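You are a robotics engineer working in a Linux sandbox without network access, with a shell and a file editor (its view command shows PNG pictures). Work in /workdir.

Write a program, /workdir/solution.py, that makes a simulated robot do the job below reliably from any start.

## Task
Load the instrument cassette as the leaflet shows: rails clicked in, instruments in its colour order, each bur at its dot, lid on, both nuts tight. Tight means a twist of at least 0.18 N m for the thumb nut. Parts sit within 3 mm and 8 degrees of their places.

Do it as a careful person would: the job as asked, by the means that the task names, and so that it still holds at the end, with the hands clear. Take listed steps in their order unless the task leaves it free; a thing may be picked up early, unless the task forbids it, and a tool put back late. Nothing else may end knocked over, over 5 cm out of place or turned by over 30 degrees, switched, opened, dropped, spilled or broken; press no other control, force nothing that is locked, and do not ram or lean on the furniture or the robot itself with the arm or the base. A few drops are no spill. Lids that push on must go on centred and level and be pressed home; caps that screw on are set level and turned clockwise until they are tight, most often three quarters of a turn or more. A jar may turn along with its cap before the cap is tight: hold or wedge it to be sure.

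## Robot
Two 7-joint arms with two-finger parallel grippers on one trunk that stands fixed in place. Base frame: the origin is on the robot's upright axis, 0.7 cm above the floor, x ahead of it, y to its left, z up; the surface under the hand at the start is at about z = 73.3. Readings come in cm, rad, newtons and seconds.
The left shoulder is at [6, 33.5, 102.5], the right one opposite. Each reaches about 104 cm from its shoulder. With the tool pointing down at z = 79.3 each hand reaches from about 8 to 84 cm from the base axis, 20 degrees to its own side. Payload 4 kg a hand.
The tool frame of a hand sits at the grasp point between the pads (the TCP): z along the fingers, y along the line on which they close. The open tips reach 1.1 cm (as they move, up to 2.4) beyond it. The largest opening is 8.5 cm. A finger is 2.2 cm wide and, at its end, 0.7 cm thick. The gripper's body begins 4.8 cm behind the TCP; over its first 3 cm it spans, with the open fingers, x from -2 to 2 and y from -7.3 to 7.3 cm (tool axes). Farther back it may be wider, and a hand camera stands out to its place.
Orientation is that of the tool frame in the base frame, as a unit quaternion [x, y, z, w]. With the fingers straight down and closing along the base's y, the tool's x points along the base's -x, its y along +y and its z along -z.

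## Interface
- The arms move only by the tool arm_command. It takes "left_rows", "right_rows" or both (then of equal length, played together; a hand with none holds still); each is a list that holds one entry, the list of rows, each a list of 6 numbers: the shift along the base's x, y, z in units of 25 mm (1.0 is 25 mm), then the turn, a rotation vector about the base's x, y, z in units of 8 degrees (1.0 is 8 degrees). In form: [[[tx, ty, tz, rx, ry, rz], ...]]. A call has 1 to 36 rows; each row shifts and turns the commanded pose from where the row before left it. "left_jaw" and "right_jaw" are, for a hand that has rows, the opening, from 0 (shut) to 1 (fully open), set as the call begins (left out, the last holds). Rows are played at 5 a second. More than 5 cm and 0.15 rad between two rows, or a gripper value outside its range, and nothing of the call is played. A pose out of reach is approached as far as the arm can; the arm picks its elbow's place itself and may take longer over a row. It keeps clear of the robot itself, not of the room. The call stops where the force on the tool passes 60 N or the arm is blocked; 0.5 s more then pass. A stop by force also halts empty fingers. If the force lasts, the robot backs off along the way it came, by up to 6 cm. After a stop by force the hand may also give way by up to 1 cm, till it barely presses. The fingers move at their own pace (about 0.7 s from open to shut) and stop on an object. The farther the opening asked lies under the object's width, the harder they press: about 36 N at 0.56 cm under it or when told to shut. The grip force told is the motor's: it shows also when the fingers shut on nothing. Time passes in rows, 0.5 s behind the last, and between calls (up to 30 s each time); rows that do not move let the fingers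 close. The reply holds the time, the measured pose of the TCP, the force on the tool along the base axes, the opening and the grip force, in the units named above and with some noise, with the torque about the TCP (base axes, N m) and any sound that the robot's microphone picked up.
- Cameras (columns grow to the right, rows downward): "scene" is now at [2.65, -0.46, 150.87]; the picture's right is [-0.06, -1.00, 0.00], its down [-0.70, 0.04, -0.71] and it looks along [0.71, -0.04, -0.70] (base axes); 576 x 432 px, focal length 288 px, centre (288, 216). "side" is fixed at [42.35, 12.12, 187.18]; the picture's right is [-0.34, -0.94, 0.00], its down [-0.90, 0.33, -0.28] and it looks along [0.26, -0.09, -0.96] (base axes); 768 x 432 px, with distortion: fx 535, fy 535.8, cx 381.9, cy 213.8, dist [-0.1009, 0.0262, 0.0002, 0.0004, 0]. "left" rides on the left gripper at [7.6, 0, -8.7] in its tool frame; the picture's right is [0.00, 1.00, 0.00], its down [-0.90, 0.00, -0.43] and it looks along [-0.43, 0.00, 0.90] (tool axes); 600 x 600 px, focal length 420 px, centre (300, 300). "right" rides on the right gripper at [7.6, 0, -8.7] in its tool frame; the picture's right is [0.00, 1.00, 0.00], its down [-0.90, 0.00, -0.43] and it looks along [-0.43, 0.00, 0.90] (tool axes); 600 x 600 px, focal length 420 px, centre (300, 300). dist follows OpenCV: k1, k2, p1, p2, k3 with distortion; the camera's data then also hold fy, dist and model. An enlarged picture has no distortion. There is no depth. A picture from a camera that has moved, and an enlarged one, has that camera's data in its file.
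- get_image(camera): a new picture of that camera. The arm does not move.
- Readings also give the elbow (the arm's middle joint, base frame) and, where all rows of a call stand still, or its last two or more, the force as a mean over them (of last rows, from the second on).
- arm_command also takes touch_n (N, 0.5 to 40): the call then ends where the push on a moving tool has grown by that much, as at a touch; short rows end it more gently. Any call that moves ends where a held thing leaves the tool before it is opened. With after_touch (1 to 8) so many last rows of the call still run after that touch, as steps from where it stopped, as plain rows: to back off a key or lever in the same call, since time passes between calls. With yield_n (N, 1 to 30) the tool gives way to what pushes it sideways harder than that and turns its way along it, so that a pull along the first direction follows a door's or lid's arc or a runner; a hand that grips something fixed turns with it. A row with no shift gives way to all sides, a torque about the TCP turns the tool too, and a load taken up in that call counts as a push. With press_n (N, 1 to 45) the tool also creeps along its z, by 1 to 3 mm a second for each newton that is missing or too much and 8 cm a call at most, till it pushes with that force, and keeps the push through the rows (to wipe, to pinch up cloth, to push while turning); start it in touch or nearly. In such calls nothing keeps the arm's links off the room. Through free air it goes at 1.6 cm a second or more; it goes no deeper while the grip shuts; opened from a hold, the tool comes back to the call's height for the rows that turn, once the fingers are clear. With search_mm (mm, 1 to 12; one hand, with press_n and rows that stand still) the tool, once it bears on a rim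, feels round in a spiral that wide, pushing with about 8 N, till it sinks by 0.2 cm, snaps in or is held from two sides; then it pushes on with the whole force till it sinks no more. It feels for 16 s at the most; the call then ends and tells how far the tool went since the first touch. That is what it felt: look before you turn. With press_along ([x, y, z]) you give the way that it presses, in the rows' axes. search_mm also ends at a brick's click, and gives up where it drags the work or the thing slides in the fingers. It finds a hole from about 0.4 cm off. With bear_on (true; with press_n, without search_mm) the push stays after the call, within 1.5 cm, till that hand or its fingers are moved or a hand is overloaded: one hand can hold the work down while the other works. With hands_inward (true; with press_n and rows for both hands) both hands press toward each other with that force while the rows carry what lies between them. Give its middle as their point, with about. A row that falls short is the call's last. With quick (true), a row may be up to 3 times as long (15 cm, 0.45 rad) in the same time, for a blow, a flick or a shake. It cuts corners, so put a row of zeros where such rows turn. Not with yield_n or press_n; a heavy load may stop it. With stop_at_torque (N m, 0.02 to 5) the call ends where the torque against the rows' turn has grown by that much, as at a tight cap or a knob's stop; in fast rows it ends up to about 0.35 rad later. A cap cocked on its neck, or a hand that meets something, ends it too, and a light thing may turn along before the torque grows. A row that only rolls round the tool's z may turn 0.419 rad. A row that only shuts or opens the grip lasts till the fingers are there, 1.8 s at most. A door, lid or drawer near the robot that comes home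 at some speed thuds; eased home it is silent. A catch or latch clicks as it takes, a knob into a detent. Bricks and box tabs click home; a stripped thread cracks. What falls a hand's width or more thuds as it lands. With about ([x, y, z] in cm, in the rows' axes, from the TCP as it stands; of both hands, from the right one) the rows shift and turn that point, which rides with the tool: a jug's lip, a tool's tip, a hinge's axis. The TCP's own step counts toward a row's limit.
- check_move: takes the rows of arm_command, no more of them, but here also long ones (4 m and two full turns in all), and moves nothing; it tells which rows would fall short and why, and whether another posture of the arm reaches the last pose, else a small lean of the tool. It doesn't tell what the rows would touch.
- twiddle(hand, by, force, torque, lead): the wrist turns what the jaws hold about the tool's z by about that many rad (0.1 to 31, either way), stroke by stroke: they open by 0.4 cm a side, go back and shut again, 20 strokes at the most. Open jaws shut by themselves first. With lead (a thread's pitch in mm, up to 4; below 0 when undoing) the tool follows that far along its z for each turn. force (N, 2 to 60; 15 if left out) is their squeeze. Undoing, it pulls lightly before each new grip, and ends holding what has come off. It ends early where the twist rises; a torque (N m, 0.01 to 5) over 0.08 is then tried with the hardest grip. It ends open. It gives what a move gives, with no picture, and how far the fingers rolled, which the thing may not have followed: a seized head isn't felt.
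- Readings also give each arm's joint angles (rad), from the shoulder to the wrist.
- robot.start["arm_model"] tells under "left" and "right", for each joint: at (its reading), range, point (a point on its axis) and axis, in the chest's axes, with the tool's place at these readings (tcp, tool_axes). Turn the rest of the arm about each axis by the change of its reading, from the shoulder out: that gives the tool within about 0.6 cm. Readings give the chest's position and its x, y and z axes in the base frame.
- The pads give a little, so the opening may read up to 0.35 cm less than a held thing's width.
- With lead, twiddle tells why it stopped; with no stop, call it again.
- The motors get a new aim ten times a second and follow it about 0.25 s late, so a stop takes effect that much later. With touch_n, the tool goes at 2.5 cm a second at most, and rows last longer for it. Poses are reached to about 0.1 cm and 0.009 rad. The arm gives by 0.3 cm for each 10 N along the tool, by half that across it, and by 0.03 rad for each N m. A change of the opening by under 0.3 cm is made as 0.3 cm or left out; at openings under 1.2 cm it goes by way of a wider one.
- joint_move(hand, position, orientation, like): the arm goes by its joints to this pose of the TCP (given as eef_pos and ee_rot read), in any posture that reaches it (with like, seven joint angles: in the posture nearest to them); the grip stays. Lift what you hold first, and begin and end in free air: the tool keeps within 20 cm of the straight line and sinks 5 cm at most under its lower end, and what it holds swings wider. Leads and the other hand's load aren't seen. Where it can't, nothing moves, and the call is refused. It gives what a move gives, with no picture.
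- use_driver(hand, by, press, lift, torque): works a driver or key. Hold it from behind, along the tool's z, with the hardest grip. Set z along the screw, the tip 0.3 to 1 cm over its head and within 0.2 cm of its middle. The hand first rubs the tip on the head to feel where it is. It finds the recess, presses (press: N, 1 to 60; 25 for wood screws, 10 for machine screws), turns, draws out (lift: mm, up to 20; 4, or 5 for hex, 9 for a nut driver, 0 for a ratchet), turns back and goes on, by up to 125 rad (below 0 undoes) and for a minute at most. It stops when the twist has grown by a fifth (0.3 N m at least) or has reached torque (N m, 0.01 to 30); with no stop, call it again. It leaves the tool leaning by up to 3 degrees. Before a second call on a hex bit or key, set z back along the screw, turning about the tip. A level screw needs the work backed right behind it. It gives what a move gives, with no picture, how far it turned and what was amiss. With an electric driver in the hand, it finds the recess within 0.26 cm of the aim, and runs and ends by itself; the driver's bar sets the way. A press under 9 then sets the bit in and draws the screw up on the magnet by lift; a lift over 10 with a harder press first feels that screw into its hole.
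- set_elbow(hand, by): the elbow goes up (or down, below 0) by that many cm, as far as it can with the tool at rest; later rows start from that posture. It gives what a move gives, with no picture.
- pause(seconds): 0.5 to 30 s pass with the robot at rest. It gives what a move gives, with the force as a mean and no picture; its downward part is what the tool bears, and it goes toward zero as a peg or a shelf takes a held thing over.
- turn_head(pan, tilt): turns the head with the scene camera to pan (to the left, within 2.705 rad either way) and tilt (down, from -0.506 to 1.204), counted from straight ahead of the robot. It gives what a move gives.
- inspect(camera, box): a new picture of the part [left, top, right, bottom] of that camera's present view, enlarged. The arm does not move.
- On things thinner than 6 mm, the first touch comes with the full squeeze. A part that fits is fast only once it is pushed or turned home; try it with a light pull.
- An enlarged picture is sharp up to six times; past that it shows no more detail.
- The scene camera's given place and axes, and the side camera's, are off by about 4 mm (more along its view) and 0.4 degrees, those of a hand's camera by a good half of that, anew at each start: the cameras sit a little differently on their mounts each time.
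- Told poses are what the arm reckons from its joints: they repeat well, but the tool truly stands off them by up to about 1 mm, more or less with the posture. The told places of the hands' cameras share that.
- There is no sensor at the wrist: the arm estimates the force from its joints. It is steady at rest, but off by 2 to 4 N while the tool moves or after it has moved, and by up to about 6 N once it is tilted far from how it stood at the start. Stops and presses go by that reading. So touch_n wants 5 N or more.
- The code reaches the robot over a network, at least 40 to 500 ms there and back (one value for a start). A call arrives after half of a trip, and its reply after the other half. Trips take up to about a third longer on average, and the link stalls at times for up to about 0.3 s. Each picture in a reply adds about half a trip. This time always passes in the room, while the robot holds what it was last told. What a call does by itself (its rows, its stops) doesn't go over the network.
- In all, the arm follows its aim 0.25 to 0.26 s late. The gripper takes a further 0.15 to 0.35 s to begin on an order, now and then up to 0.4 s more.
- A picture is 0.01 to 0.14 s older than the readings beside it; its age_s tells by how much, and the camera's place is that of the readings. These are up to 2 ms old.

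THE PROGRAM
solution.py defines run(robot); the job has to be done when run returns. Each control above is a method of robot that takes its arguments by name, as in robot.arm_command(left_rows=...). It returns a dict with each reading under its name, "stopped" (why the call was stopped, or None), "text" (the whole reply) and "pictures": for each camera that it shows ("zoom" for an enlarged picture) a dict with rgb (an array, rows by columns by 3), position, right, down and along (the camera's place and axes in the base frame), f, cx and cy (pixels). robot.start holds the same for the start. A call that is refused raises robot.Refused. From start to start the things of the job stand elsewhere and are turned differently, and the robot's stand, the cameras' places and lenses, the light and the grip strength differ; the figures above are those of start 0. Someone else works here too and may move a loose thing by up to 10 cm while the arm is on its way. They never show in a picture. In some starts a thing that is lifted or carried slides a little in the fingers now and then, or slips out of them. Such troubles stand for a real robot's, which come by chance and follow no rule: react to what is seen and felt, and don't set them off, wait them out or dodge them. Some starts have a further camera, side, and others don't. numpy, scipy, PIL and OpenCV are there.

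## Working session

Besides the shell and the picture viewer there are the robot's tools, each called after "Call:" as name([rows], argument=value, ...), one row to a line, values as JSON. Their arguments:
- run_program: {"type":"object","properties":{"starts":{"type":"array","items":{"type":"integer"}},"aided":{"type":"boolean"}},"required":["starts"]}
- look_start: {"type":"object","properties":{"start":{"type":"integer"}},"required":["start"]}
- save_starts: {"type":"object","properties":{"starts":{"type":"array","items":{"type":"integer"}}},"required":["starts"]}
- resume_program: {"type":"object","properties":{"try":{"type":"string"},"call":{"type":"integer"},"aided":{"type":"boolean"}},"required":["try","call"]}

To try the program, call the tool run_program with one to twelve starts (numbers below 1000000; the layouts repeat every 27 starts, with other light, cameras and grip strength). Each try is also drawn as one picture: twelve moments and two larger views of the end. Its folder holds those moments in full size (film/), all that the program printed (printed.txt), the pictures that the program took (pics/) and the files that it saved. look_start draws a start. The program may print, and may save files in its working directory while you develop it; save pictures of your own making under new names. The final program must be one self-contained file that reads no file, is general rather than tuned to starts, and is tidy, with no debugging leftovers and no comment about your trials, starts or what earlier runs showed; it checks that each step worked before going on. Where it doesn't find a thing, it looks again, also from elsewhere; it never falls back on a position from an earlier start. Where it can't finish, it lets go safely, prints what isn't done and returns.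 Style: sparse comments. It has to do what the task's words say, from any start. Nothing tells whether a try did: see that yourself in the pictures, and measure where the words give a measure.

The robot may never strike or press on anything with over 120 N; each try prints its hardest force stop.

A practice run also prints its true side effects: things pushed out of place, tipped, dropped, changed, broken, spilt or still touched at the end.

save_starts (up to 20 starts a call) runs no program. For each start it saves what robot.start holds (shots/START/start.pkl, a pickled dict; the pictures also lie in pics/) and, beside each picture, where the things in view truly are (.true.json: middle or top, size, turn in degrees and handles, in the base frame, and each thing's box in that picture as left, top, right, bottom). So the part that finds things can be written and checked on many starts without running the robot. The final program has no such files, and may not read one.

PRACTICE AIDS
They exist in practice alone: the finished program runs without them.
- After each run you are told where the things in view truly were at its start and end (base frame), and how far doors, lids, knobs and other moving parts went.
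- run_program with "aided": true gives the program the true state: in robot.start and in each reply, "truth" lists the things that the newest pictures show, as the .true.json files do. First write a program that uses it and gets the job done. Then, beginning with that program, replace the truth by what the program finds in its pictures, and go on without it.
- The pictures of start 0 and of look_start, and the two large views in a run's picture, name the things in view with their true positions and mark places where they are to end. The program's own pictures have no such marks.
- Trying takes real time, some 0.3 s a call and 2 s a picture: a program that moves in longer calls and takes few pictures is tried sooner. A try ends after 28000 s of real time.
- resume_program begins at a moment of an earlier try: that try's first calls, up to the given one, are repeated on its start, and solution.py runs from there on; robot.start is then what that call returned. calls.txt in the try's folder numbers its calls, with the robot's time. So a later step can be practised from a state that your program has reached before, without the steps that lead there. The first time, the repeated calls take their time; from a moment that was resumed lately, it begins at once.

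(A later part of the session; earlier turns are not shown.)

Call:
run_program(starts=[1,3,6,9,13,16,17,19,20], aided=true)

```text
start 1: the program ran to its end; ended at 1399 s after 668 calls; force stops 0; side effects: none; picture: runs/015_start1/film.png
truly, at the start (base frame, cm): instrument cassette middle [61.2, 10.3, 75.1], turned -78.0 degrees; tapered bur middle [72.5, -17.9, 74.6], turned -166.0 degrees; diamond bur middle [73.7, -35.1, 75.8], turned -92.0 degrees; ceramic bur middle [77.8, -27.8, 73.6], turned 33.0 degrees; coarse sanding bur middle [74.2, -22.5, 75.9], turned -92.0 degrees; fine sanding bur middle [74.5, -14.1, 75.8], turned -92.0 degrees; polishing bur middle [74.0, -26.7, 75.9], turned -92.0 degrees; bur block middle [62.3, -38.6, 74.7], turned 148.0 degrees; blunt probe middle [60.0, -20.6, 75.3], turned -92.0 degrees; small curette middle [68.0, -20.8, 75.3], turned -92.0 degrees; groove file middle [52.0, -20.3, 75.3], turned -92.0 degrees; edge lifter middle [64.0, -20.7, 75.3], turned -92.0 degrees; packing spatula middle [56.0, -20.4, 75.3], turned -92.0 degrees; cassette lid middle [70.8, 40.4, 76.6], turned -93.0 degrees; silicone rail middle [55.0, 44.6, 75.0], turned -3.0 degrees; silicone rail middle [59.8, 44.4, 75.0], turned -3.0 degrees
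truly, at the end (base frame, cm): instrument cassette middle [61.1, 10.3, 75.1], turned -79.0 degrees; tapered bur middle [65.7, 16.6, 75.8], turned -39.0 degrees; diamond bur middle [66.2, 14.5, 75.8], turned -10.0 degrees; ceramic bur middle [66.5, 12.5, 75.8], turned -155.0 degrees; coarse sanding bur middle [66.9, 10.4, 75.9], turned -32.0 degrees; fine sanding bur middle [67.5, 8.2, 75.8], turned -30.0 degrees; polishing bur middle [67.9, 6.2, 75.9], turned -14.0 degrees; bur block middle [66.9, 11.0, 74.5], turned -79.0 degrees; blunt probe middle [55.1, 9.1, 75.0], turned -79.0 degrees; small curette middle [57.3, 9.4, 75.0], turned -79.0 degrees; groove file middle [59.5, 9.9, 75.0], turned -79.0 degrees; edge lifter middle [61.7, 10.4, 75.0], turned -79.0 degrees; packing spatula middle [63.9, 10.8, 75.0], turned -79.0 degrees; cassette lid middle [61.2, 10.2, 77.6], turned -79.0 degrees; silicone rail middle [60.2, 6.0, 74.7], turned 101.0 degrees; silicone rail middle [58.7, 13.9, 74.7], turned -79.0 degrees
The cassette is loaded and closed.

start 3: the program ran to its end; ended at 1551 s after 722 calls; force stops 0; side effects: none; picture: runs/015_start3/film.png
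truly, at the start (base frame, cm): instrument cassette middle [57.2, -2.7, 76.6], turned -101.0 degrees; tapered bur middle [75.3, -30.2, 75.5], turned 39.0 degrees; diamond bur middle [72.7, -51.0, 77.3], turned 80.0 degrees; ceramic bur middle [68.1, -47.4, 76.0], turned 91.0 degrees; coarse sanding bur middle [69.9, -34.4, 76.3], turned -173.0 degrees; fine sanding bur middle [69.4, -27.3, 76.2], turned -7.0 degrees; polishing bur middle [68.2, -41.2, 76.1], turned -124.0 degrees; bur block middle [57.1, -48.4, 76.4], turned 9.0 degrees; blunt probe middle [57.9, -35.4, 76.8], turned -90.0 degrees; small curette middle [65.9, -35.4, 76.8], turned -90.0 degrees; groove file middle [49.9, -35.3, 76.8], turned -90.0 degrees; edge lifter middle [61.9, -35.4, 76.8], turned -90.0 degrees; packing spatula middle [53.9, -35.3, 76.8], turned -90.0 degrees; cassette lid middle [69.3, 28.1, 78.2], turned -89.0 degrees; silicone rail middle [53.2, 31.3, 76.5], turned 1.0 degrees; silicone rail middle [56.3, 33.7, 76.2], turned -6.0 degrees
truly, at the end (base frame, cm): instrument cassette middle [57.2, -2.8, 76.6], turned -101.0 degrees; diamond bur middle [63.6, -0.8, 77.4], turned 101.0 degrees; ceramic bur middle [63.0, -2.9, 77.4], turned 132.0 degrees; coarse sanding bur middle [62.6, -5.0, 77.4], turned 168.0 degrees; fine sanding bur middle [62.4, -6.9, 77.4], turned 110.0 degrees; bur block middle [62.8, -4.3, 76.1], turned -101.0 degrees; blunt probe middle [51.1, -1.6, 76.5], turned -101.0 degrees; small curette middle [53.3, -2.2, 76.5], turned -101.0 degrees; groove file middle [55.5, -2.6, 76.5], turned -101.0 degrees; edge lifter middle [57.7, -3.0, 76.5], turned -101.0 degrees; packing spatula middle [59.9, -3.5, 76.5], turned -101.0 degrees; cassette lid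 middle [57.2, -2.9, 79.2], turned -101.0 degrees; silicone rail middle [56.2, 1.4, 76.2], turned 79.0 degrees; silicone rail middle [54.8, -6.4, 76.2], turned 79.0 degrees; thumb nut middle [54.9, -14.7, 78.9], turned 48.0 degrees; thumb nut middle [59.4, 9.1, 78.9], turned 30.0 degrees
left rail: the left rail is no longer where it was
pink bur: the fingers met something on the way to the pink bur
The cassette is loaded and closed.

start 6: the program ran to its end; ended at 1805 s after 897 calls; force stops 0; side effects: none; picture: runs/015_start6/film.png
truly, at the start (base frame, cm): instrument cassette middle [56.8, 16.4, 74.8], turned -62.0 degrees; tapered bur middle [69.8, -10.4, 74.3], turned -153.0 degrees; diamond bur middle [82.3, -28.7, 73.5], turned 1.0 degrees; ceramic bur middle [70.3, -23.4, 74.2], turned 168.0 degrees; coarse sanding bur middle [69.5, -14.6, 74.5], turned -7.0 degrees; fine sanding bur middle [75.0, -5.5, 73.9], turned 89.0 degrees; polishing bur middle [72.9, -19.5, 75.6], turned -87.0 degrees; bur block middle [59.0, -28.5, 74.6], turned 3.0 degrees; blunt probe middle [58.4, -14.7, 75.0], turned -87.0 degrees; small curette middle [66.4, -14.3, 75.0], turned -87.0 degrees; groove file middle [50.4, -15.1, 75.0], turned -87.0 degrees; edge lifter middle [62.4, -14.5, 75.0], turned -87.0 degrees; packing spatula middle [54.4, -14.9, 75.0], turned -87.0 degrees; cassette lid middle [62.9, 48.0, 76.4], turned -85.0 degrees; silicone rail middle [41.7, 55.0, 74.2], turned 147.0 degrees; silicone rail middle [51.5, 50.6, 74.7], turned 5.0 degrees
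truly, at the end (base frame, cm): instrument cassette middle [56.8, 16.5, 74.8], turned -62.0 degrees; tapered bur middle [59.5, 23.8, 75.6], turned -161.0 degrees; diamond bur middle [60.5, 22.1, 75.6], turned -157.0 degrees; ceramic bur middle [61.3, 20.2, 75.6], turned -166.0 degrees; coarse sanding bur middle [62.3, 18.3, 75.6], turned 175.0 degrees; fine sanding bur middle [63.5, 16.5, 75.6], turned 148.0 degrees; bur block middle [62.1, 18.9, 74.3], turned -62.0 degrees; blunt probe middle [51.4, 13.5, 74.7], turned -62.0 degrees; small curette middle [53.4, 14.5, 74.7], turned -62.0 degrees; groove file middle [55.3, 15.7, 74.7], turned -62.0 degrees; edge lifter middle [57.3, 16.7, 74.7], turned -62.0 degrees; packing spatula middle [59.3, 17.8, 74.7], turned -62.0 degrees; cassette lid middle [57.0, 16.5, 77.4], turned -62.0 degrees; silicone rail middle [53.5, 19.2, 74.4], turned -62.0 degrees; silicone rail middle [57.2, 12.1, 74.4], turned 118.0 degrees; thumb nut middle [62.6, 5.8, 77.1], turned 21.0 degrees
brown bur: the brown bur has slid in the fingers
brown bur: the brown bur does not go into its seat
pink bur: the pink bur is no longer where it was
The cassette is loaded and closed.

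start 9: the program ran to its end; ended at 1459 s after 710 calls; force stops 0; side effects: none; picture: runs/015_start9/film.png
truly, at the start (base frame, cm): instrument cassette middle [53.7, -4.6, 75.5], turned -92.0 degrees; tapered bur middle [69.1, -28.3, 75.0], turned 24.0 degrees; diamond bur middle [74.0, -50.0, 75.0], turned 180.0 degrees; ceramic bur middle [66.0, -44.5, 74.9], turned 42.0 degrees; coarse sanding bur middle [72.2, -34.2, 76.3], turned -92.0 degrees; fine sanding bur middle [69.8, -24.6, 75.1], turned -35.0 degrees; polishing bur middle [67.4, -33.8, 75.0], turned 17.0 degrees; bur block middle [57.5, -46.2, 75.3], turned -2.0 degrees; blunt probe middle [58.0, -32.4, 75.7], turned -92.0 degrees; small curette middle [66.0, -32.6, 75.7], turned -92.0 degrees; groove file middle [50.0, -32.2, 75.7], turned -92.0 degrees; edge lifter middle [62.0, -32.5, 75.7], turned -92.0 degrees; packing spatula middle [54.0, -32.3, 75.7], turned -92.0 degrees; cassette lid middle [67.1, 25.3, 77.1], turned -94.0 degrees; silicone rail middle [48.6, 34.9, 75.0], turned -146.0 degrees; silicone rail middle [56.2, 29.5, 75.4], turned -4.0 degrees
truly, at the end (base frame, cm): instrument cassette middle [53.7, -4.6, 75.5], turned -93.0 degrees; tapered bur middle [59.9, 0.4, 76.3], turned 110.0 degrees; diamond bur middle [59.6, -1.7, 76.3], turned 125.0 degrees; ceramic bur middle [59.6, -3.8, 76.3], turned 142.0 degrees; coarse sanding bur middle [59.5, -5.9, 76.3], turned 88.0 degrees; fine sanding bur middle [59.3, -7.9, 76.3], turned -145.0 degrees; polishing bur middle [59.4, -10.1, 76.3], turned 123.0 degrees; bur block middle [59.5, -5.3, 75.0], turned -93.0 degrees; blunt probe middle [47.6, -4.3, 75.4], turned -92.0 degrees; small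 curette middle [49.8, -4.6, 75.4], turned -93.0 degrees; groove file middle [52.0, -4.7, 75.4], turned -93.0 degrees; edge lifter middle [54.3, -4.7, 75.4], turned -93.0 degrees; packing spatula middle [56.6, -4.9, 75.4], turned -93.0 degrees; cassette lid middle [53.8, -4.7, 78.1], turned -93.0 degrees; silicone rail middle [52.2, -0.6, 75.1], turned 87.0 degrees; silicone rail middle [51.9, -8.6, 75.1], turned -93.0 degrees
brown bur: the brown bur cannot be made out in the fingers
right nut: the cassette has moved
The cassette is loaded and closed.

start 13: the program ran to its end; ended at 1904 s after 903 calls; force stops 0; side effects: none; picture: runs/015_start13/film.png
truly, at the start (base frame, cm): instrument cassette middle [58.6, 3.2, 76.6], turned -113.0 degrees; tapered bur middle [76.3, -24.3, 76.1], turned -41.0 degrees; diamond bur middle [78.8, -38.7, 76.1], turned 3.0 degrees; ceramic bur middle [85.5, -36.3, 75.1], turned 15.0 degrees; coarse sanding bur middle [75.7, -22.2, 76.2], turned 25.0 degrees; fine sanding bur middle [77.1, -20.7, 76.1], turned 23.0 degrees; polishing bur middle [87.5, -27.3, 75.3], turned 39.0 degrees; bur block middle [66.9, -40.2, 76.3], turned 6.0 degrees; blunt probe middle [65.7, -26.4, 76.8], turned -84.0 degrees; small curette middle [73.6, -25.6, 76.8], turned -84.0 degrees; groove file middle [57.7, -27.2, 76.8], turned -84.0 degrees; edge lifter middle [69.7, -26.0, 76.8], turned -84.0 degrees; packing spatula middle [61.7, -26.8, 76.8], turned -84.0 degrees; cassette lid middle [66.1, 35.5, 78.1], turned -89.0 degrees; silicone rail middle [46.2, 36.9, 76.0], turned -179.0 degrees; silicone rail middle [54.8, 38.7, 76.5], turned 1.0 degrees
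truly, at the end (base frame, cm): instrument cassette middle [58.7, 3.1, 76.6], turned -113.0 degrees; tapered bur middle [77.4, -24.4, 76.1], turned -28.0 degrees; diamond bur middle [65.3, 3.8, 77.3], turned 81.0 degrees; ceramic bur middle [64.5, 1.9, 77.3], turned -101.0 degrees; coarse sanding bur middle [63.7, 0.0, 77.4], turned 154.0 degrees; fine sanding bur middle [62.8, -2.0, 77.3], turned 49.0 degrees; polishing bur middle [62.0, -3.9, 77.4], turned -148.0 degrees; bur block middle [63.9, 0.5, 76.0], turned -113.0 degrees; blunt probe middle [53.0, 5.5, 76.5], turned -112.0 degrees; small curette middle [55.0, 4.4, 76.5], turned -113.0 degrees; groove file middle [57.1, 3.7, 76.5], turned -113.0 degrees; edge lifter middle [59.1, 2.7, 76.5], turned -113.0 degrees; packing spatula middle [61.2, 1.9, 76.5], turned -113.0 degrees; cassette lid middle [58.7, 3.0, 79.1], turned -113.0 degrees; silicone rail middle [58.6, 7.5, 76.2], turned -113.0 degrees; silicone rail middle [55.6, 0.1, 76.2], turned -113.0 degrees
SKIPPED grey bur
white bur: the fingers did not close on the white bur
white bur: the fingers did not close on the white bur
The cassette is loaded and closed.

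start 16: the program ran to its end; ended at 1565 s after 850 calls; force stops 0; side effects: none; picture: runs/015_start16/film.png
truly, at the start (base frame, cm): instrument cassette middle [57.3, 7.1, 76.7], turned -92.0 degrees; tapered bur middle [79.2, -18.6, 75.4], turned 174.0 degrees; diamond bur middle [81.2, -34.6, 75.4], turned -176.0 degrees; ceramic bur middle [74.8, -32.3, 76.1], turned -163.0 degrees; coarse sanding bur middle [76.1, -22.6, 77.5], turned -87.0 degrees; fine sanding bur middle [75.4, -10.6, 75.7], turned -146.0 degrees; polishing bur middle [80.4, -25.5, 75.4], turned 38.0 degrees; bur block middle [62.4, -35.7, 76.5], turned 3.0 degrees; blunt probe middle [61.8, -21.9, 76.9], turned -87.0 degrees; small curette middle [69.8, -21.5, 76.9], turned -87.0 degrees; groove file middle [53.8, -22.2, 76.9], turned -87.0 degrees; edge lifter middle [65.8, -21.7, 76.9], turned -87.0 degrees; packing spatula middle [57.8, -22.1, 76.9], turned -87.0 degrees; cassette lid middle [67.3, 38.7, 78.3], turned -92.0 degrees; silicone rail middle [46.4, 49.0, 76.0], turned 178.0 degrees; silicone rail middle [55.5, 46.4, 76.3], turned 1.0 degrees
truly, at the end (base frame, cm): instrument cassette middle [57.5, 7.1, 76.7], turned -92.0 degrees; tapered bur middle [63.5, 12.2, 77.5], turned 116.0 degrees; diamond bur middle [63.4, 9.9, 77.5], turned 71.0 degrees; ceramic bur middle [63.3, 8.0, 77.5], turned 18.0 degrees; coarse sanding bur middle [63.4, 5.8, 77.5], turned 156.0 degrees; bur block middle [63.3, 6.5, 76.2], turned -92.0 degrees; blunt probe middle [51.3, 7.3, 76.6], turned -92.0 degrees; small curette middle [53.6, 7.2, 76.6], turned -92.0 degrees; groove file middle [55.8, 7.0, 76.6], turned -92.0 degrees; edge lifter middle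 [58.1, 6.9, 76.6], turned -92.0 degrees; packing spatula middle [60.3, 6.9, 76.6], turned -92.0 degrees; cassette lid middle [57.6, 7.0, 79.3], turned -92.0 degrees; silicone rail middle [55.9, 11.1, 76.3], turned 88.0 degrees; silicone rail middle [55.7, 3.1, 76.3], turned 88.0 degrees; thumb nut middle [57.2, -5.0, 79.0], turned 173.0 degrees; thumb nut middle [57.9, 19.2, 79.0], turned 88.0 degrees
grey bur: the right arm does not reach there
gold bur: stopped in row 13 (right hand): the held thing left the tool; the commanded pose
brown bur: the right arm was held up
The cassette is loaded and closed.

start 17: the program ran to its end; ended at 1648 s after 873 calls; force stops 0; side effects: none; picture: runs/015_start17/film.png
truly, at the start (base frame, cm): instrument cassette middle [58.2, 6.7, 75.6], turned -84.0 degrees; tapered bur middle [77.4, -22.8, 75.1], turned 4.0 degrees; diamond bur middle [79.1, -41.3, 74.6], turned 41.0 degrees; ceramic bur middle [75.7, -35.8, 75.0], turned -84.0 degrees; coarse sanding bur middle [81.6, -24.5, 75.3], turned -166.0 degrees; fine sanding bur middle [78.2, -13.1, 74.4], turned -93.0 degrees; polishing bur middle [78.0, -31.5, 75.1], turned -12.0 degrees; bur block middle [66.8, -40.0, 75.4], turned -152.0 degrees; blunt probe middle [65.2, -25.3, 75.8], turned -84.0 degrees; small curette middle [73.2, -24.5, 75.8], turned -84.0 degrees; groove file middle [57.3, -26.2, 75.8], turned -84.0 degrees; edge lifter middle [69.2, -24.9, 75.8], turned -84.0 degrees; packing spatula middle [61.3, -25.8, 75.8], turned -84.0 degrees; cassette lid middle [67.0, 36.1, 77.2], turned -84.0 degrees; silicone rail middle [42.9, 40.3, 74.4], turned 16.0 degrees; silicone rail middle [55.5, 38.4, 75.5], turned 6.0 degrees
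truly, at the end (base frame, cm): instrument cassette middle [58.2, 6.7, 75.6], turned -84.0 degrees; tapered bur middle [49.4, 4.0, 74.3], turned 173.0 degrees; diamond bur middle [63.5, 10.5, 76.4], turned 111.0 degrees; ceramic bur middle [63.8, 8.3, 76.4], turned 136.0 degrees; coarse sanding bur middle [81.7, -24.7, 75.3], turned -166.0 degrees; fine sanding bur middle [64.4, 4.2, 76.4], turned -98.0 degrees; polishing bur middle [64.5, 2.1, 76.4], turned -84.0 degrees; bur block middle [64.0, 6.9, 75.1], turned -84.0 degrees; blunt probe middle [52.1, 6.1, 75.5], turned -84.0 degrees; small curette middle [54.3, 6.2, 75.5], turned -84.0 degrees; groove file middle [56.5, 6.4, 75.5], turned -84.0 degrees; edge lifter middle [58.8, 6.7, 75.5], turned -84.0 degrees; packing spatula middle [61.0, 6.9, 75.5], turned -84.0 degrees; cassette lid middle [58.3, 6.6, 78.2], turned -84.0 degrees; silicone rail middle [56.1, 10.5, 75.2], turned -84.0 degrees; silicone rail middle [56.9, 2.5, 75.2], turned 96.0 degrees
grey bur: the fingers met something on the way to the grey bur
grey bur: stopped in row 32 (right hand): the held thing left the tool; the commanded pose
grey bur: the grey bur is not in sight
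grey bur: no second search
grey bur: no second search
grey bur: no second search
grey bur: no second search
SKIPPED grey bur
gold bur: the fingers did not close on the gold bur
gold bur: stopped in row 3 (right hand): the held thing left the tool; the commanded pose 
gold bur: the fingers met something on the way to the gold bur
brown bur: there is no way to grip the brown bur
brown bur: there is no way to grip the brown bur
brown bur: there is no way to grip the brown bur
brown bur: there is no way to grip the brown bur
brown bur: there is no way to grip the brown bur
brown bur: there is no way to grip the brown bur
brown bur: there is no way to grip the brown bur
SKIPPED brown bur
The cassette is loaded and closed.

start 19: the program ran to its end; ended at 1618 s after 821 calls; force stops 0; side effects: none; picture: runs/015_start19/film.png
truly, at the start (base frame, cm): instrument cassette middle [63.6, -7.3, 75.4], turned -91.0 degrees; tapered bur middle [78.1, -30.3, 75.0], turned 30.0 degrees; diamond bur middle [78.5, -49.0, 74.9], turned -66.0 degrees; ceramic bur middle [78.7, -43.0, 74.8], turned 7.0 degrees; coarse sanding bur middle [81.3, -32.7, 76.3], turned 47.0 degrees; fine sanding bur middle [86.3, -27.6, 74.2], turned -163.0 degrees; polishing bur middle [76.9, -38.4, 74.9], turned 50.0 degrees; bur block middle [69.3, -51.3, 75.2], turned -171.0 degrees; blunt probe middle [66.3, -35.3, 75.6], turned -86.0 degrees; small curette middle [74.3, -34.8, 75.6], turned -86.0 degrees; groove file middle [58.3, -35.8, 75.6], turned -86.0 degrees; edge lifter middle [70.3, -35.0, 75.6], turned -86.0 degrees; packing spatula middle [62.3, -35.5, 75.6], turned -86.0 degrees; cassette lid middle [75.1, 29.0, 77.0], turned -91.0 degrees; silicone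 rail middle [54.3, 35.8, 74.8], turned 179.0 degrees; silicone rail middle [64.0, 32.8, 75.3], turned -1.0 degrees
truly, at the end (base frame, cm): instrument cassette middle [63.6, -7.4, 75.4], turned -91.0 degrees; diamond bur middle [69.4, -4.3, 76.2], turned 128.0 degrees; ceramic bur middle [69.4, -6.4, 76.2], turned -116.0 degrees; coarse sanding bur middle [69.4, -8.5, 76.2], turned -39.0 degrees; bur block middle [69.4, -7.8, 74.9], turned -91.0 degrees; blunt probe middle [57.4, -7.3, 75.4], turned -91.0 degrees; small curette middle [59.7, -7.4, 75.4], turned -91.0 degrees; groove file middle [61.9, -7.4, 75.4], turned -91.0 degrees; edge lifter middle [64.1, -7.4, 75.4], turned -91.0 degrees; packing spatula middle [66.4, -7.5, 75.4], turned -91.0 degrees; cassette lid middle [63.6, -7.5, 78.0], turned -91.0 degrees; silicone rail middle [62.0, -3.3, 75.1], turned -91.0 degrees; silicone rail middle [61.8, -11.3, 75.1], turned -91.0 degrees; thumb nut middle [63.3, -19.5, 77.7], turned 27.0 degrees; thumb nut middle [63.8, 4.7, 77.7], turned 132.0 degrees; cassette right board middle [69.5, -38.6, 74.6], turned -86.0 degrees
The cassette is loaded and closed.

start 20: the program ran to its end; ended at 1694 s after 808 calls; force stops 0; side effects: none; picture: runs/015_start20/film.png
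truly, at the start (base frame, cm): instrument cassette middle [57.1, 6.3, 76.1], turned -90.0 degrees; tapered bur middle [73.4, -15.6, 76.8], turned -90.0 degrees; diamond bur middle [73.3, -36.4, 74.8], turned 111.0 degrees; ceramic bur middle [71.9, -26.2, 75.4], turned -14.0 degrees; coarse sanding bur middle [76.4, -21.7, 75.1], turned 84.0 degrees; fine sanding bur middle [70.0, -13.0, 75.6], turned -133.0 degrees; polishing bur middle [73.5, -24.0, 76.8], turned -90.0 degrees; bur block middle [62.4, -35.9, 75.8], turned 104.0 degrees; blunt probe middle [59.3, -18.5, 76.3], turned -90.0 degrees; small curette middle [67.3, -18.4, 76.3], turned -90.0 degrees; groove file middle [51.3, -18.6, 76.3], turned -90.0 degrees; edge lifter middle [63.3, -18.5, 76.3], turned -90.0 degrees; packing spatula middle [55.3, -18.5, 76.3], turned -90.0 degrees; cassette lid middle [66.6, 40.3, 77.6], turned -95.0 degrees; silicone rail middle [45.0, 50.7, 75.3], turned 175.0 degrees; silicone rail middle [54.7, 51.3, 75.7], turned 19.0 degrees
truly, at the end (base frame, cm): instrument cassette middle [57.1, 6.3, 76.1], turned -90.0 degrees; tapered bur middle [62.9, 11.6, 76.8], turned -27.0 degrees; diamond bur middle [62.9, 9.5, 76.8], turned -163.0 degrees; ceramic bur middle [63.0, 7.4, 76.8], turned -123.0 degrees; coarse sanding bur middle [63.0, 5.2, 76.8], turned 145.0 degrees; fine sanding bur middle [62.9, 3.2, 76.8], turned 143.0 degrees; bur block middle [62.9, 5.9, 75.5], turned -90.0 degrees; blunt probe middle [50.9, 6.3, 76.0], turned -90.0 degrees; small curette middle [53.2, 6.3, 76.0], turned -90.0 degrees; groove file middle [55.4, 6.4, 76.0], turned -90.0 degrees; edge lifter middle [57.7, 6.2, 76.0], turned -90.0 degrees; packing spatula middle [59.9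, 6.3, 76.0], turned -90.0 degrees; cassette lid middle [57.1, 6.2, 78.6], turned -91.0 degrees; silicone rail middle [55.4, 10.3, 75.7], turned 90.0 degrees; silicone rail middle [55.3, 2.4, 75.7], turned 90.0 degrees; thumb nut middle [57.0, -5.8, 78.4], turned -174.0 degrees
right rail: stopped in row 20 (left hand): the held thing left the tool; the commanded pos
right rail: stopped in row 1 (left hand): the held thing left the tool; the commanded pose
red instrument: the red instrument has slid in the fingers
pink bur: the fingers did not close on the pink bur
The cassette is loaded and closed.
```

```bash
cd /workdir; python3 tmp/sum.py 015 | cut -c1-1300
```

```text
== 015_start1 1398 rigR:60[* .09] lefR:51[* .43] burB:49[-.00] oraI:45[.07] purI:39[.03] greI:40[.02] yelI:44[.04] redI:39[.04] greB:120[ROLL PUT .21 PUSH .02] golB:57[SEAR -.08] whiB:104[PUT .22 PUSH -.16] broB:50[.04] pinB:40[-.01] blaB:43[-.01 .02 .01 .06 -.02 .05 .04 .00 -.05 .03 -.01 .01 -.01] lid:65[.08] lefN:241[.58 TIGH tw.21 .02] rigN:279[.59 TIGH tw.38 .04]
== 015_start3 1550 rigR:134[PUT PUT * -.01] lefR:79[!#85 left rail is no longer where it w! * .32] burB:54[-.02] oraI:71[SEAR .03] purI:43[.09] greI:45[.04] yelI:44[.07] redI:48[.05] greB:83[PUT -.05] golB:41[.17] whiB:42[.01] broB:75[PUT .01] pinB:69[!#455 fingers met something on way to p! .03] blaB:48[.01 .02 .05 .03 .04 -.00 .00 .01 -.02 .01 .03 .01 -.03] lid:66[.15] lefN:255[.60 TIGH tw.21 .07] rigN:319[.58 TIGH tw.14 .06 TIGH tw.31 .06]
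== 015_start6 1805 rigR:60[* .70] lefR:74[PUT * .43] burB:60[-.02] oraI:42[.04] purI:43[.03] greI:42[-.00] yelI:46[.03] redI:38[.02] greB:49[-.00] golB:101[PUT .06] whiB:78[PUT .17] broB:184[!#405 brown bur has slid in fingers! SET PUT !#460 brown bur does not go into its se! SET PUT .02] pinB:319[PUT !#519 pink bur is no longer where it wa! PUT PUT .29 PUSH -.10] blaB:43[.00 -.01 .05 .08 .06 .03 .04 -.05 -.03 .00 .02 .02 -.01] lid:58[.00] lefN:238[.59 TIGH tw.18 .06] rigN:298[.57 TIGH tw.21 .05]
== 015_start9 1459 rigR:55[* -.00] lefR:78[PUT * -.01] burB:46[-.02] oraI:41[.07] purI:42[.05] greI:42[.03] yelI:50[.04] redI:41[.07] greB:90[PUT .00] golB:71[PUT -.05] whiB:40[.01] broB:87[!#390 brown bur cannot be made out in f! SET PUT -.02] pinB:41[-.03] blaB:74[PUT -.10 .03 .04 -.01 .05 .04 .03 -.01 -.03 .02 -.01 -.03 -.13] lid:61[-.03] lefN:246[.61 TIGH tw.35 .08] rigN:323[!#641 cassette has moved! SET PUT .59 TIGH tw.22 .05]
== 015_start13 1904 rigR:255[.18 PUSH .22 PUSH .23 PUSH .23 PUSH .15 PUSH .18 PUSH .10 PUSH .17 PUSH * .00] lefR:81[PUT * .02] burB:50[-.00] oraI:53[.05] purI:42[.02] greI:43[.03] yelI:43[.05] redI:44[.05] greB:156[ROLL ROLL ROLL ROLL ROLL ROLL ROLL] golB:88[PUT -.02] whiB:132[!#503 fingers did not close on white bu! !#517 fingers did not close on white bu! PUT .01] broB:74[PUT -.01] pinB:78[PUT -.04] blaB:51[-.04 -.02 .05 .07 -.03 .02 .01 -.06 -.00 -.01 -.04 -.04] lid:63[-.04] lefN:301[.59 TIGH tw.07 .06 TIGH tw.31 .05] rigN:317[.59 TIGH tw.08 .08 TIGH tw.23 .08]
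== 015_start16 1565 rigR:82[PUT * .40] lefR:74[PUT * .16] burB:42[-.01] oraI:45[.07] purI:36[.13] greI:37[.05] yelI:37[.08] redI:38[.01] greB:121[ROLL !#301 right arm does not reach there! PUT -.03] golB:62[PUT thud !#360 held thing left tool; commanded p! -.03] whiB:57[ROLL .01] broB:104[!#453 right arm was held up! SET PUT -.10] pinB:42[-.01] blaB:41[-.04 .01 -.00 .02 .03 .03 .01 -.04 -.05 -.00 .07 .02 .00] lid:52[.12] lefN:418[.61 TIGH tw.15 .07 TIGH tw.08 .07 TIGH tw.17 .07 TIGH tw.15 .06 TIGH tw.18 .07 TIGH tw.23 .07] rigN:247[.58 TIGH tw.26 .05]
== 015_start17 1648 rigR:51[* .03] lefR:84[PUT * .00] burB:43[.00] oraI:36[.06] purI:37[.01] greI:36[.05] yelI:38[.04] redI:36[.02] greB:309[!#278 fingers met something on way to g! PUT !#294 held thing left tool; commanded p! SEAR !#399 grey bur is not in sight! !#410 no second search! !#419 no second search! !#437 no second search! !#455 no second search!] golB:119[!#466 fingers did not close on gold bur! !#468 held thing left tool; commanded p! !#480 fingers met something on way to g! PUT -.04] whiB:44[.04] broB:62[!#559 there is no way to grip brown bur! !#565 there is no way to grip brown bur! !#571 there is no way to grip brown bur! !#577 there is no way to grip brown bur! !#583 there is no way to grip brown bur! !#589 there is no way to grip brown bur! !#595 there is no way to grip brown bur!] pinB:91[ROLL PUT -.02] blaB:59[ROLL -.05 .01 .01 .00 .06 .02 .02 -.01 .02 .01 -.02] lid:47[.02] lefN:247[.60 TIGH tw.23 .06] rigN:278[.58 TIGH tw.26 .06]
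== 015_start19 1618 rigR:54[* .02] lefR:76[PUT * -.02] burB:45[.01] oraI:38[.06] purI:41[.07] greI:40[.06] yelI:39[.03] redI:42[.05] greB:80[PUT -.01] golB:41[-.05] whiB:95[ROLL PUT .00] broB:39[.05] pinB:70[PUT -.01] blaB:84[PUT -.03 .10 -.01 .04 .05 .05 .06 -.02 -.06 .01 .02 -.14 -.14] lid:58[-.03] lefN:373[.62 TIGH tw.05 .07 TIGH tw.10 .08 TIGH tw.13 .10 TIGH tw.23 .06] rigN:371[PUT .59 TIGH tw.17 .06 TIGH tw.17 .06 TIGH tw.25 .05]
== 015_start20 1694 rigR:169[PUT !#30 held thing left tool; commanded p! PUT !#46 held thing left tool; commanded p! PUT * .11] lefR:85[PUT * 1.08] burB:53[-.01] oraI:51[.06] purI:40[.04] greI:42[.05] yelI:41[.05] redI:99[!#295 red instrument has slid in finger! SET PUT .05] greB:47[-.04] golB:90[ROLL PUT -.06] whiB:83[ROLL ROLL .02] broB:72[PUT .01] pinB:71[!#515 fingers did not close on pink bur! -.01] blaB:48[-.02 -.00 .01 -.01 .02 .03 .04 -.04 -.07 .01 .04 -.04 -.01] lid:67[.00] lefN:295[.55 TIGH tw.07 .01 TIGH tw.36 .10] rigN:307[.59 TIGH tw.12 .05 TIGH tw.34 .03]
```

```bash
cd /workdir && wc -l src/* && cat build.sh && cat exp/full.py && cat src/a_geometry.py src/b_shapes.py
```

```text
  132 src/a_geometry.py
   84 src/b_shapes.py
  280 src/c_vision.py
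  235 src/d_arm.py
  158 src/e_parts.py
  360 src/f_cell.py
  146 src/g_plan.py
  304 src/h_job.py
 1699 total
#!/bin/sh
# ./build.sh            -> dev build of the real run();  ./build.sh exp/x.py -> dev build with experiment's run();  ./build.sh final
cd /workdir
if [ "$1" = final ]; then cat src/[a-z]_*.py > solution.py
else (cat src/[a-z]_*.py exp/dev.py $1; echo; echo 'run = guarded(run)') > solution.py; fi
python3 -c "compile(open('solution.py').read(),'solution.py','exec')"

_persist = Job.persist
def persist(s, what, step, *a):
    try: _persist(s, what, step, *a)
    except Setback:
        if 'bur' not in what.split()[-1]: raise
        s.free_hands(); s.cell.burs.remove(a[0]); print('SKIPPED', what); a[0].pose = s.cell.cassette.pose @ a[0].seat
Job.persist = persist
_search = Cell.search; SEARCHED = []
def search(s, part, near):
    if SEARCHED.count(part) >= 1: raise Setback('no second search')
    try: _search(s, part, near)
    except Setback: SEARCHED.append(part); raise
Cell.search = search
"""Loads the instrument cassette as its leaflet shows.

Lengths are in cm, angles in degrees (joints in rad), poses are 4x4 matrices in the base frame.
"""
import copy
import itertools
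import re
from dataclasses import dataclass

import cv2
import numpy as np
from scipy import ndimage
from scipy.optimize import least_squares, linear_sum_assignment
from scipy.spatial import cKDTree
from scipy.spatial.transform import Rotation, Slerp

inv, norm = np.linalg.inv, np.linalg.norm
UP = np.array([0, 0, 1.])


class Setback(Exception):
    """A step did not go as planned; it may be tried again."""


# ---------------------------------------------------------------- geometry

def shift(x, y, z):
    offset = np.stack(np.broadcast_arrays(x, y, z), -1)
    pose = np.tile(np.eye(4), offset.shape[:-1] + (1, 1))
    pose[..., :3, 3] = offset
    return pose


def turn(axis, degrees):
    angle = np.radians(degrees)
    i, j = {'x': (1, 2), 'y': (2, 0), 'z': (0, 1)}[axis]
    pose = shift(0 * angle, 0, 0)
    pose[..., i, i] = pose[..., j, j] = np.cos(angle)
    pose[..., j, i], pose[..., i, j] = np.sin(angle), -np.sin(angle)
    return pose


def frame(rotation, place):
    pose = shift(*np.moveaxis(np.asarray(place), -1, 0))
    pose[..., :3, :3] = rotation.as_matrix()
    return pose


def nudge(step):
    """The pose for a shift and a rotation vector, six numbers in all."""
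    return frame(Rotation.from_rotvec(step[3:], degrees=True), step[:3])


def raised(pose, height):
    return shift(0, 0, height) @ pose


def apply(pose, points):
    return np.asarray(points) @ pose[..., :3, :3].swapaxes(-1, -2) + pose[..., None, :3, 3]


def unit(vectors):
    return vectors / (norm(vectors, axis=-1, keepdims=True) + 1e-9)


def heading(vector):
    return np.degrees(np.arctan2(vector[1], vector[0]))


def levelled(pose):
    return shift(*pose[:3, 3]) @ turn('z', heading(pose[:3, 0]))


def apart(a, b):
    """Distance and angle between poses."""
    cosine = ((a[..., :3, :3] * b[..., :3, :3]).sum((-1, -2)) - 1) / 2
    return norm(a[..., :3, 3] - b[..., :3, 3], axis=-1), np.degrees(np.arccos(np.clip(cosine, -1, 1)))


def every(*choices):
    return [grid.ravel() for grid in np.meshgrid(*choices, indexing='ij')]


DOWN = turn('x', 180)


def box(x, y, z):
    """Corners of a box; each extent is a pair of bounds or half a width."""
    return np.array(list(itertools.product(*((-a, a) if np.isscalar(a) else a for a in (x, y, z)))), float)


def lathe(*profile, sides=24):
    """Points of a body of revolution about z, from pairs of height and radius."""
    angles = np.arange(sides) * 2 * np.pi / sides
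    return np.array([(r * np.cos(a), r * np.sin(a), z) for z, r in profile for a in angles])


class Shape:
    """A rigid body of convex pieces, each a colour and its corner points."""

    def __init__(self, *pieces):
        self.pieces = pieces
        self.points = np.vstack([points for _, points in pieces])
        low, high = (np.array([bound(points, 0) for _, points in pieces]) for bound in (np.min, np.max))
        self.centres, self.halves = (high + low) / 2, (high - low) / 2
        self.middle, self.radius = (high.max(0) + low.min(0)) / 2, norm(high.max(0) - low.min(0)) / 2

    def lowest(self, poses):
        return (poses[..., 2, :3] @ self.points.T).min(-1) + poses[..., 2, 3]

    def gap(self, poses, other, other_pose):
        """Clearance from another shape at each pose, by separating axes of the pieces' boxes."""
        gaps = norm(apply(poses, [self.middle])[:, 0] - apply(other_pose, [other.middle]), axis=1)
        gaps -= self.radius + other.radius
        near = gaps < 5
        u, v = np.broadcast_arrays(poses[near, :3, :3].swapaxes(1, 2), other_pose[:3, :3].T)
        axes = unit(np.concatenate([u, v, np.cross(u[:, :, None], v[:, None]).reshape(-1, 9, 3) + 1e-6], 1))
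        spans = []
        for shape, pose in ((self, poses[near]), (other, other_pose)):
            local = axes @ pose[..., :3, :3]
            spans.append(np.float32([local @ shape.centres.T + axes @ pose[..., :3, 3:], abs(local) @ shape.halves.T]))
        a, b = spans[0][..., None], spans[1][..., None, :]
        gaps[near] = (abs(a[0] - b[0]) - a[1] - b[1]).max(1).min((1, 2))
        return gaps

    def hides(self, pose, eyes, points):
        """Whether the pieces' boxes stand between the eyes and the points."""
        eyes, points = (apply(inv(pose), np.atleast_2d(a))[:, None] for a in (eyes, points))
        ray = points - eyes + 1e-9
        middle, half = (self.centres - eyes) / ray, self.halves / abs(ray)
        enter, leave = (middle - half).max(-1), (middle + half).min(-1)
        return ((enter < leave) & (enter > .05) & (enter < .995)).any(-1)


# ---------------------------------------------------------------- the hand and the parts

FULL_OPENING = 8.5


def fingertip(opening):
    """How far the fingertips reach beyond the TCP."""
    return np.sqrt(5.75 ** 2 - (opening / 2 - .57) ** 2) - 3.35


def gripper(opening):
    half, tip = opening / 2, fingertip(opening)
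    finger = [box(1.1, (half, half + .7), (tip - 3.8, tip)),
              box(.7, (half, half + 1.35), (tip - 3.8, tip - .9)),
              box(1.5, (half, half + 2.2), (tip - 5, tip - 3.3)),
              box(2, (half, half + 3.6), (tip - 6.5, tip - 4.1)),
              box(2, (0, max(half + 3.2, 6.2)), (-9.5, tip - 6))]
    body = [box(3.8, 3.8, (-20, -6.4)), box((3, 10), 1.4, (-11.5, -8.3)), box((-5.5, 0), 2, (-12.5, -8)),
            box((0, 8.5), 4.6, (-16.5, -13.4)), box(5, 5, (-36, -14))]
    return Shape(*(('black', piece) for piece in finger + [piece * (1, -1, 1) for piece in finger] + body))


def pads(opening):
    """The finger pads as the hand's camera sees them, with rounded tips."""
    arc, tip = np.linspace(0, np.pi / 2, 5), fingertip(opening) + .12
    profile = [*zip(.68 + .4 * np.cos(arc), tip - .4 + .4 * np.sin(arc)), (1.08, tip - 3.75)]
    pad = np.array([(side * x, opening / 2 + y, z) for x, z in profile for side in (1, -1) for y in (.02, .69)])
    return Shape(('any', pad), ('any', pad * (1, -1, 1)))


def bur(colour, *head):
    return Shape((colour, lathe(*head)), ('steel', lathe((0, .08), (.08, .15), (1.9, .15), sides=12)))


def instrument(colour):
    along_x = turn('y', 90)
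    return Shape((colour, apply(along_x, lathe((-5.5, .35), (-4.8, .5), (4.8, .5), (5.5, .35)))),
                 (None, box(8.6, .35, .15)))


def tooth(x0, x1):
    return np.vstack([box((x0, x1), .6, (.65, 1.55)), box((x0 + .18, x1 - .18), .6, (1.55, 1.8))])


def prism(corners, z):
    return np.array([(x, y, height) for x, y in corners for height in z])


def walls(x, y, z, thick):
    return [(None, piece * (side, side, 1)) for side in (1, -1)
            for piece in (box((x - thick, x), y, z), box(x, (y - thick, y), z))]


NOTCH_PITCH, HOLE_PITCH, DOT_PITCH, DOT_COUNT = 2.25, 2.1, .8, np.array([18, 22])
FLOOR, RIM, RAIL_X, STUD_Y, STUD_TOP, LID_TOP = .5, 1.7, -1.69, 12.1, 3.6, 3.4
THREAD_PITCH, TIGHT = 1, .18                      # of the nuts, in mm and N m

CASSETTE = Shape((None, box(8, 9.6, (0, .8))), *walls(8, 9.6, (0, RIM), .3),
                 *((None, box(1.2, (9.6 * side, 13.3 * side), (0, RIM))) for side in (1, -1)),
                 *((None, box(.3, .3, (RIM, STUD_TOP)) + (0, STUD_Y * side, 0)) for side in (1, -1)))
LID = Shape(('teal', box(.7, 2.5, (LID_TOP, 5.1))), (None, box(8, 9.6, (0, LID_TOP))), (None, box(1.2, 13.3, (0, .3))))
RAIL = Shape(('teal', np.vstack([box(5.7, .6, (.15, .65)), box(5.55, .45, (0, .15))])),
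             *(('teal', tooth(max(x - .6, -5.7), min(x + .6, 5.7))) for x in np.arange(-2.5, 3) * NOTCH_PITCH))
BLOCK_HOLES = 5.65 - HOLE_PITCH * np.arange(6)
BLOCK = Shape(('blue', prism([(6.7, 1.1), (6.7, -1.1), (-6.7, -1.1), (-6.7, .3), (-5.9, 1.1)], (0, 1.5))),
              *(('mark', lathe((1.5, .26)) + (x, .75, 0)) for x in BLOCK_HOLES))
NUT = Shape(('blue', lathe((2.8, 1.26), (4, 1.26))), ('any', lathe((0, .65), (2.8, .65))), ('mark', lathe((4, .35))))
LEAFLET = Shape(('any', box((0, .1), 21, (0, 29.8))))
PLAIN_BOARD = Shape(('wood', box(13.4, 13.5, (0, .8))))
TOOL_BOARD = Shape(*PLAIN_BOARD.pieces, ('mark', box((10.28, 12.5), 12.65, (.8, 2))),
                   *((None, box((-12.4, 6.4), (y - .45, y + .45), (.8, 1.5))) for y in (-.5, 7.5)),
                   *((None, box(.25, .45, (1.5, 2.5)) + (x + side, y, 0))
                     for x, side, y in zip(*every(range(-11, 6, 4), (-.8, .8), (-.5, 7.5)))))
RACK_HOLES = shift(11.38, np.arange(-10.5, 11, 4.2), .8)
BURS = {
    'grey': bur('grey', (1.92, .3), (2.12, .5), (2.9, .46), (3.42, .26), (3.52, .1)),
    'gold': bur('gold', (1.85, .25), (2.05, .5), (3.3, .5), (3.55, .35)),
    'white': bur('white', (1.85, .22), (2.3, .42), (2.95, .52), (3.3, .46), (3.5, .2)),
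    'brown': bur('brown', (1.87, .45), (2.05, .65), (3.1, .65), (3.45, .45), (3.6, .15)),
    'pink': bur('pink', (1.87, .4), (1.98, .55), (3.1, .55), (3.42, .4), (3.52, .15)),
    'black': bur('black', (1.9, .35), (2, .51), (2.8, .51), (3.33, .32), (3.57, .1)),
}
```

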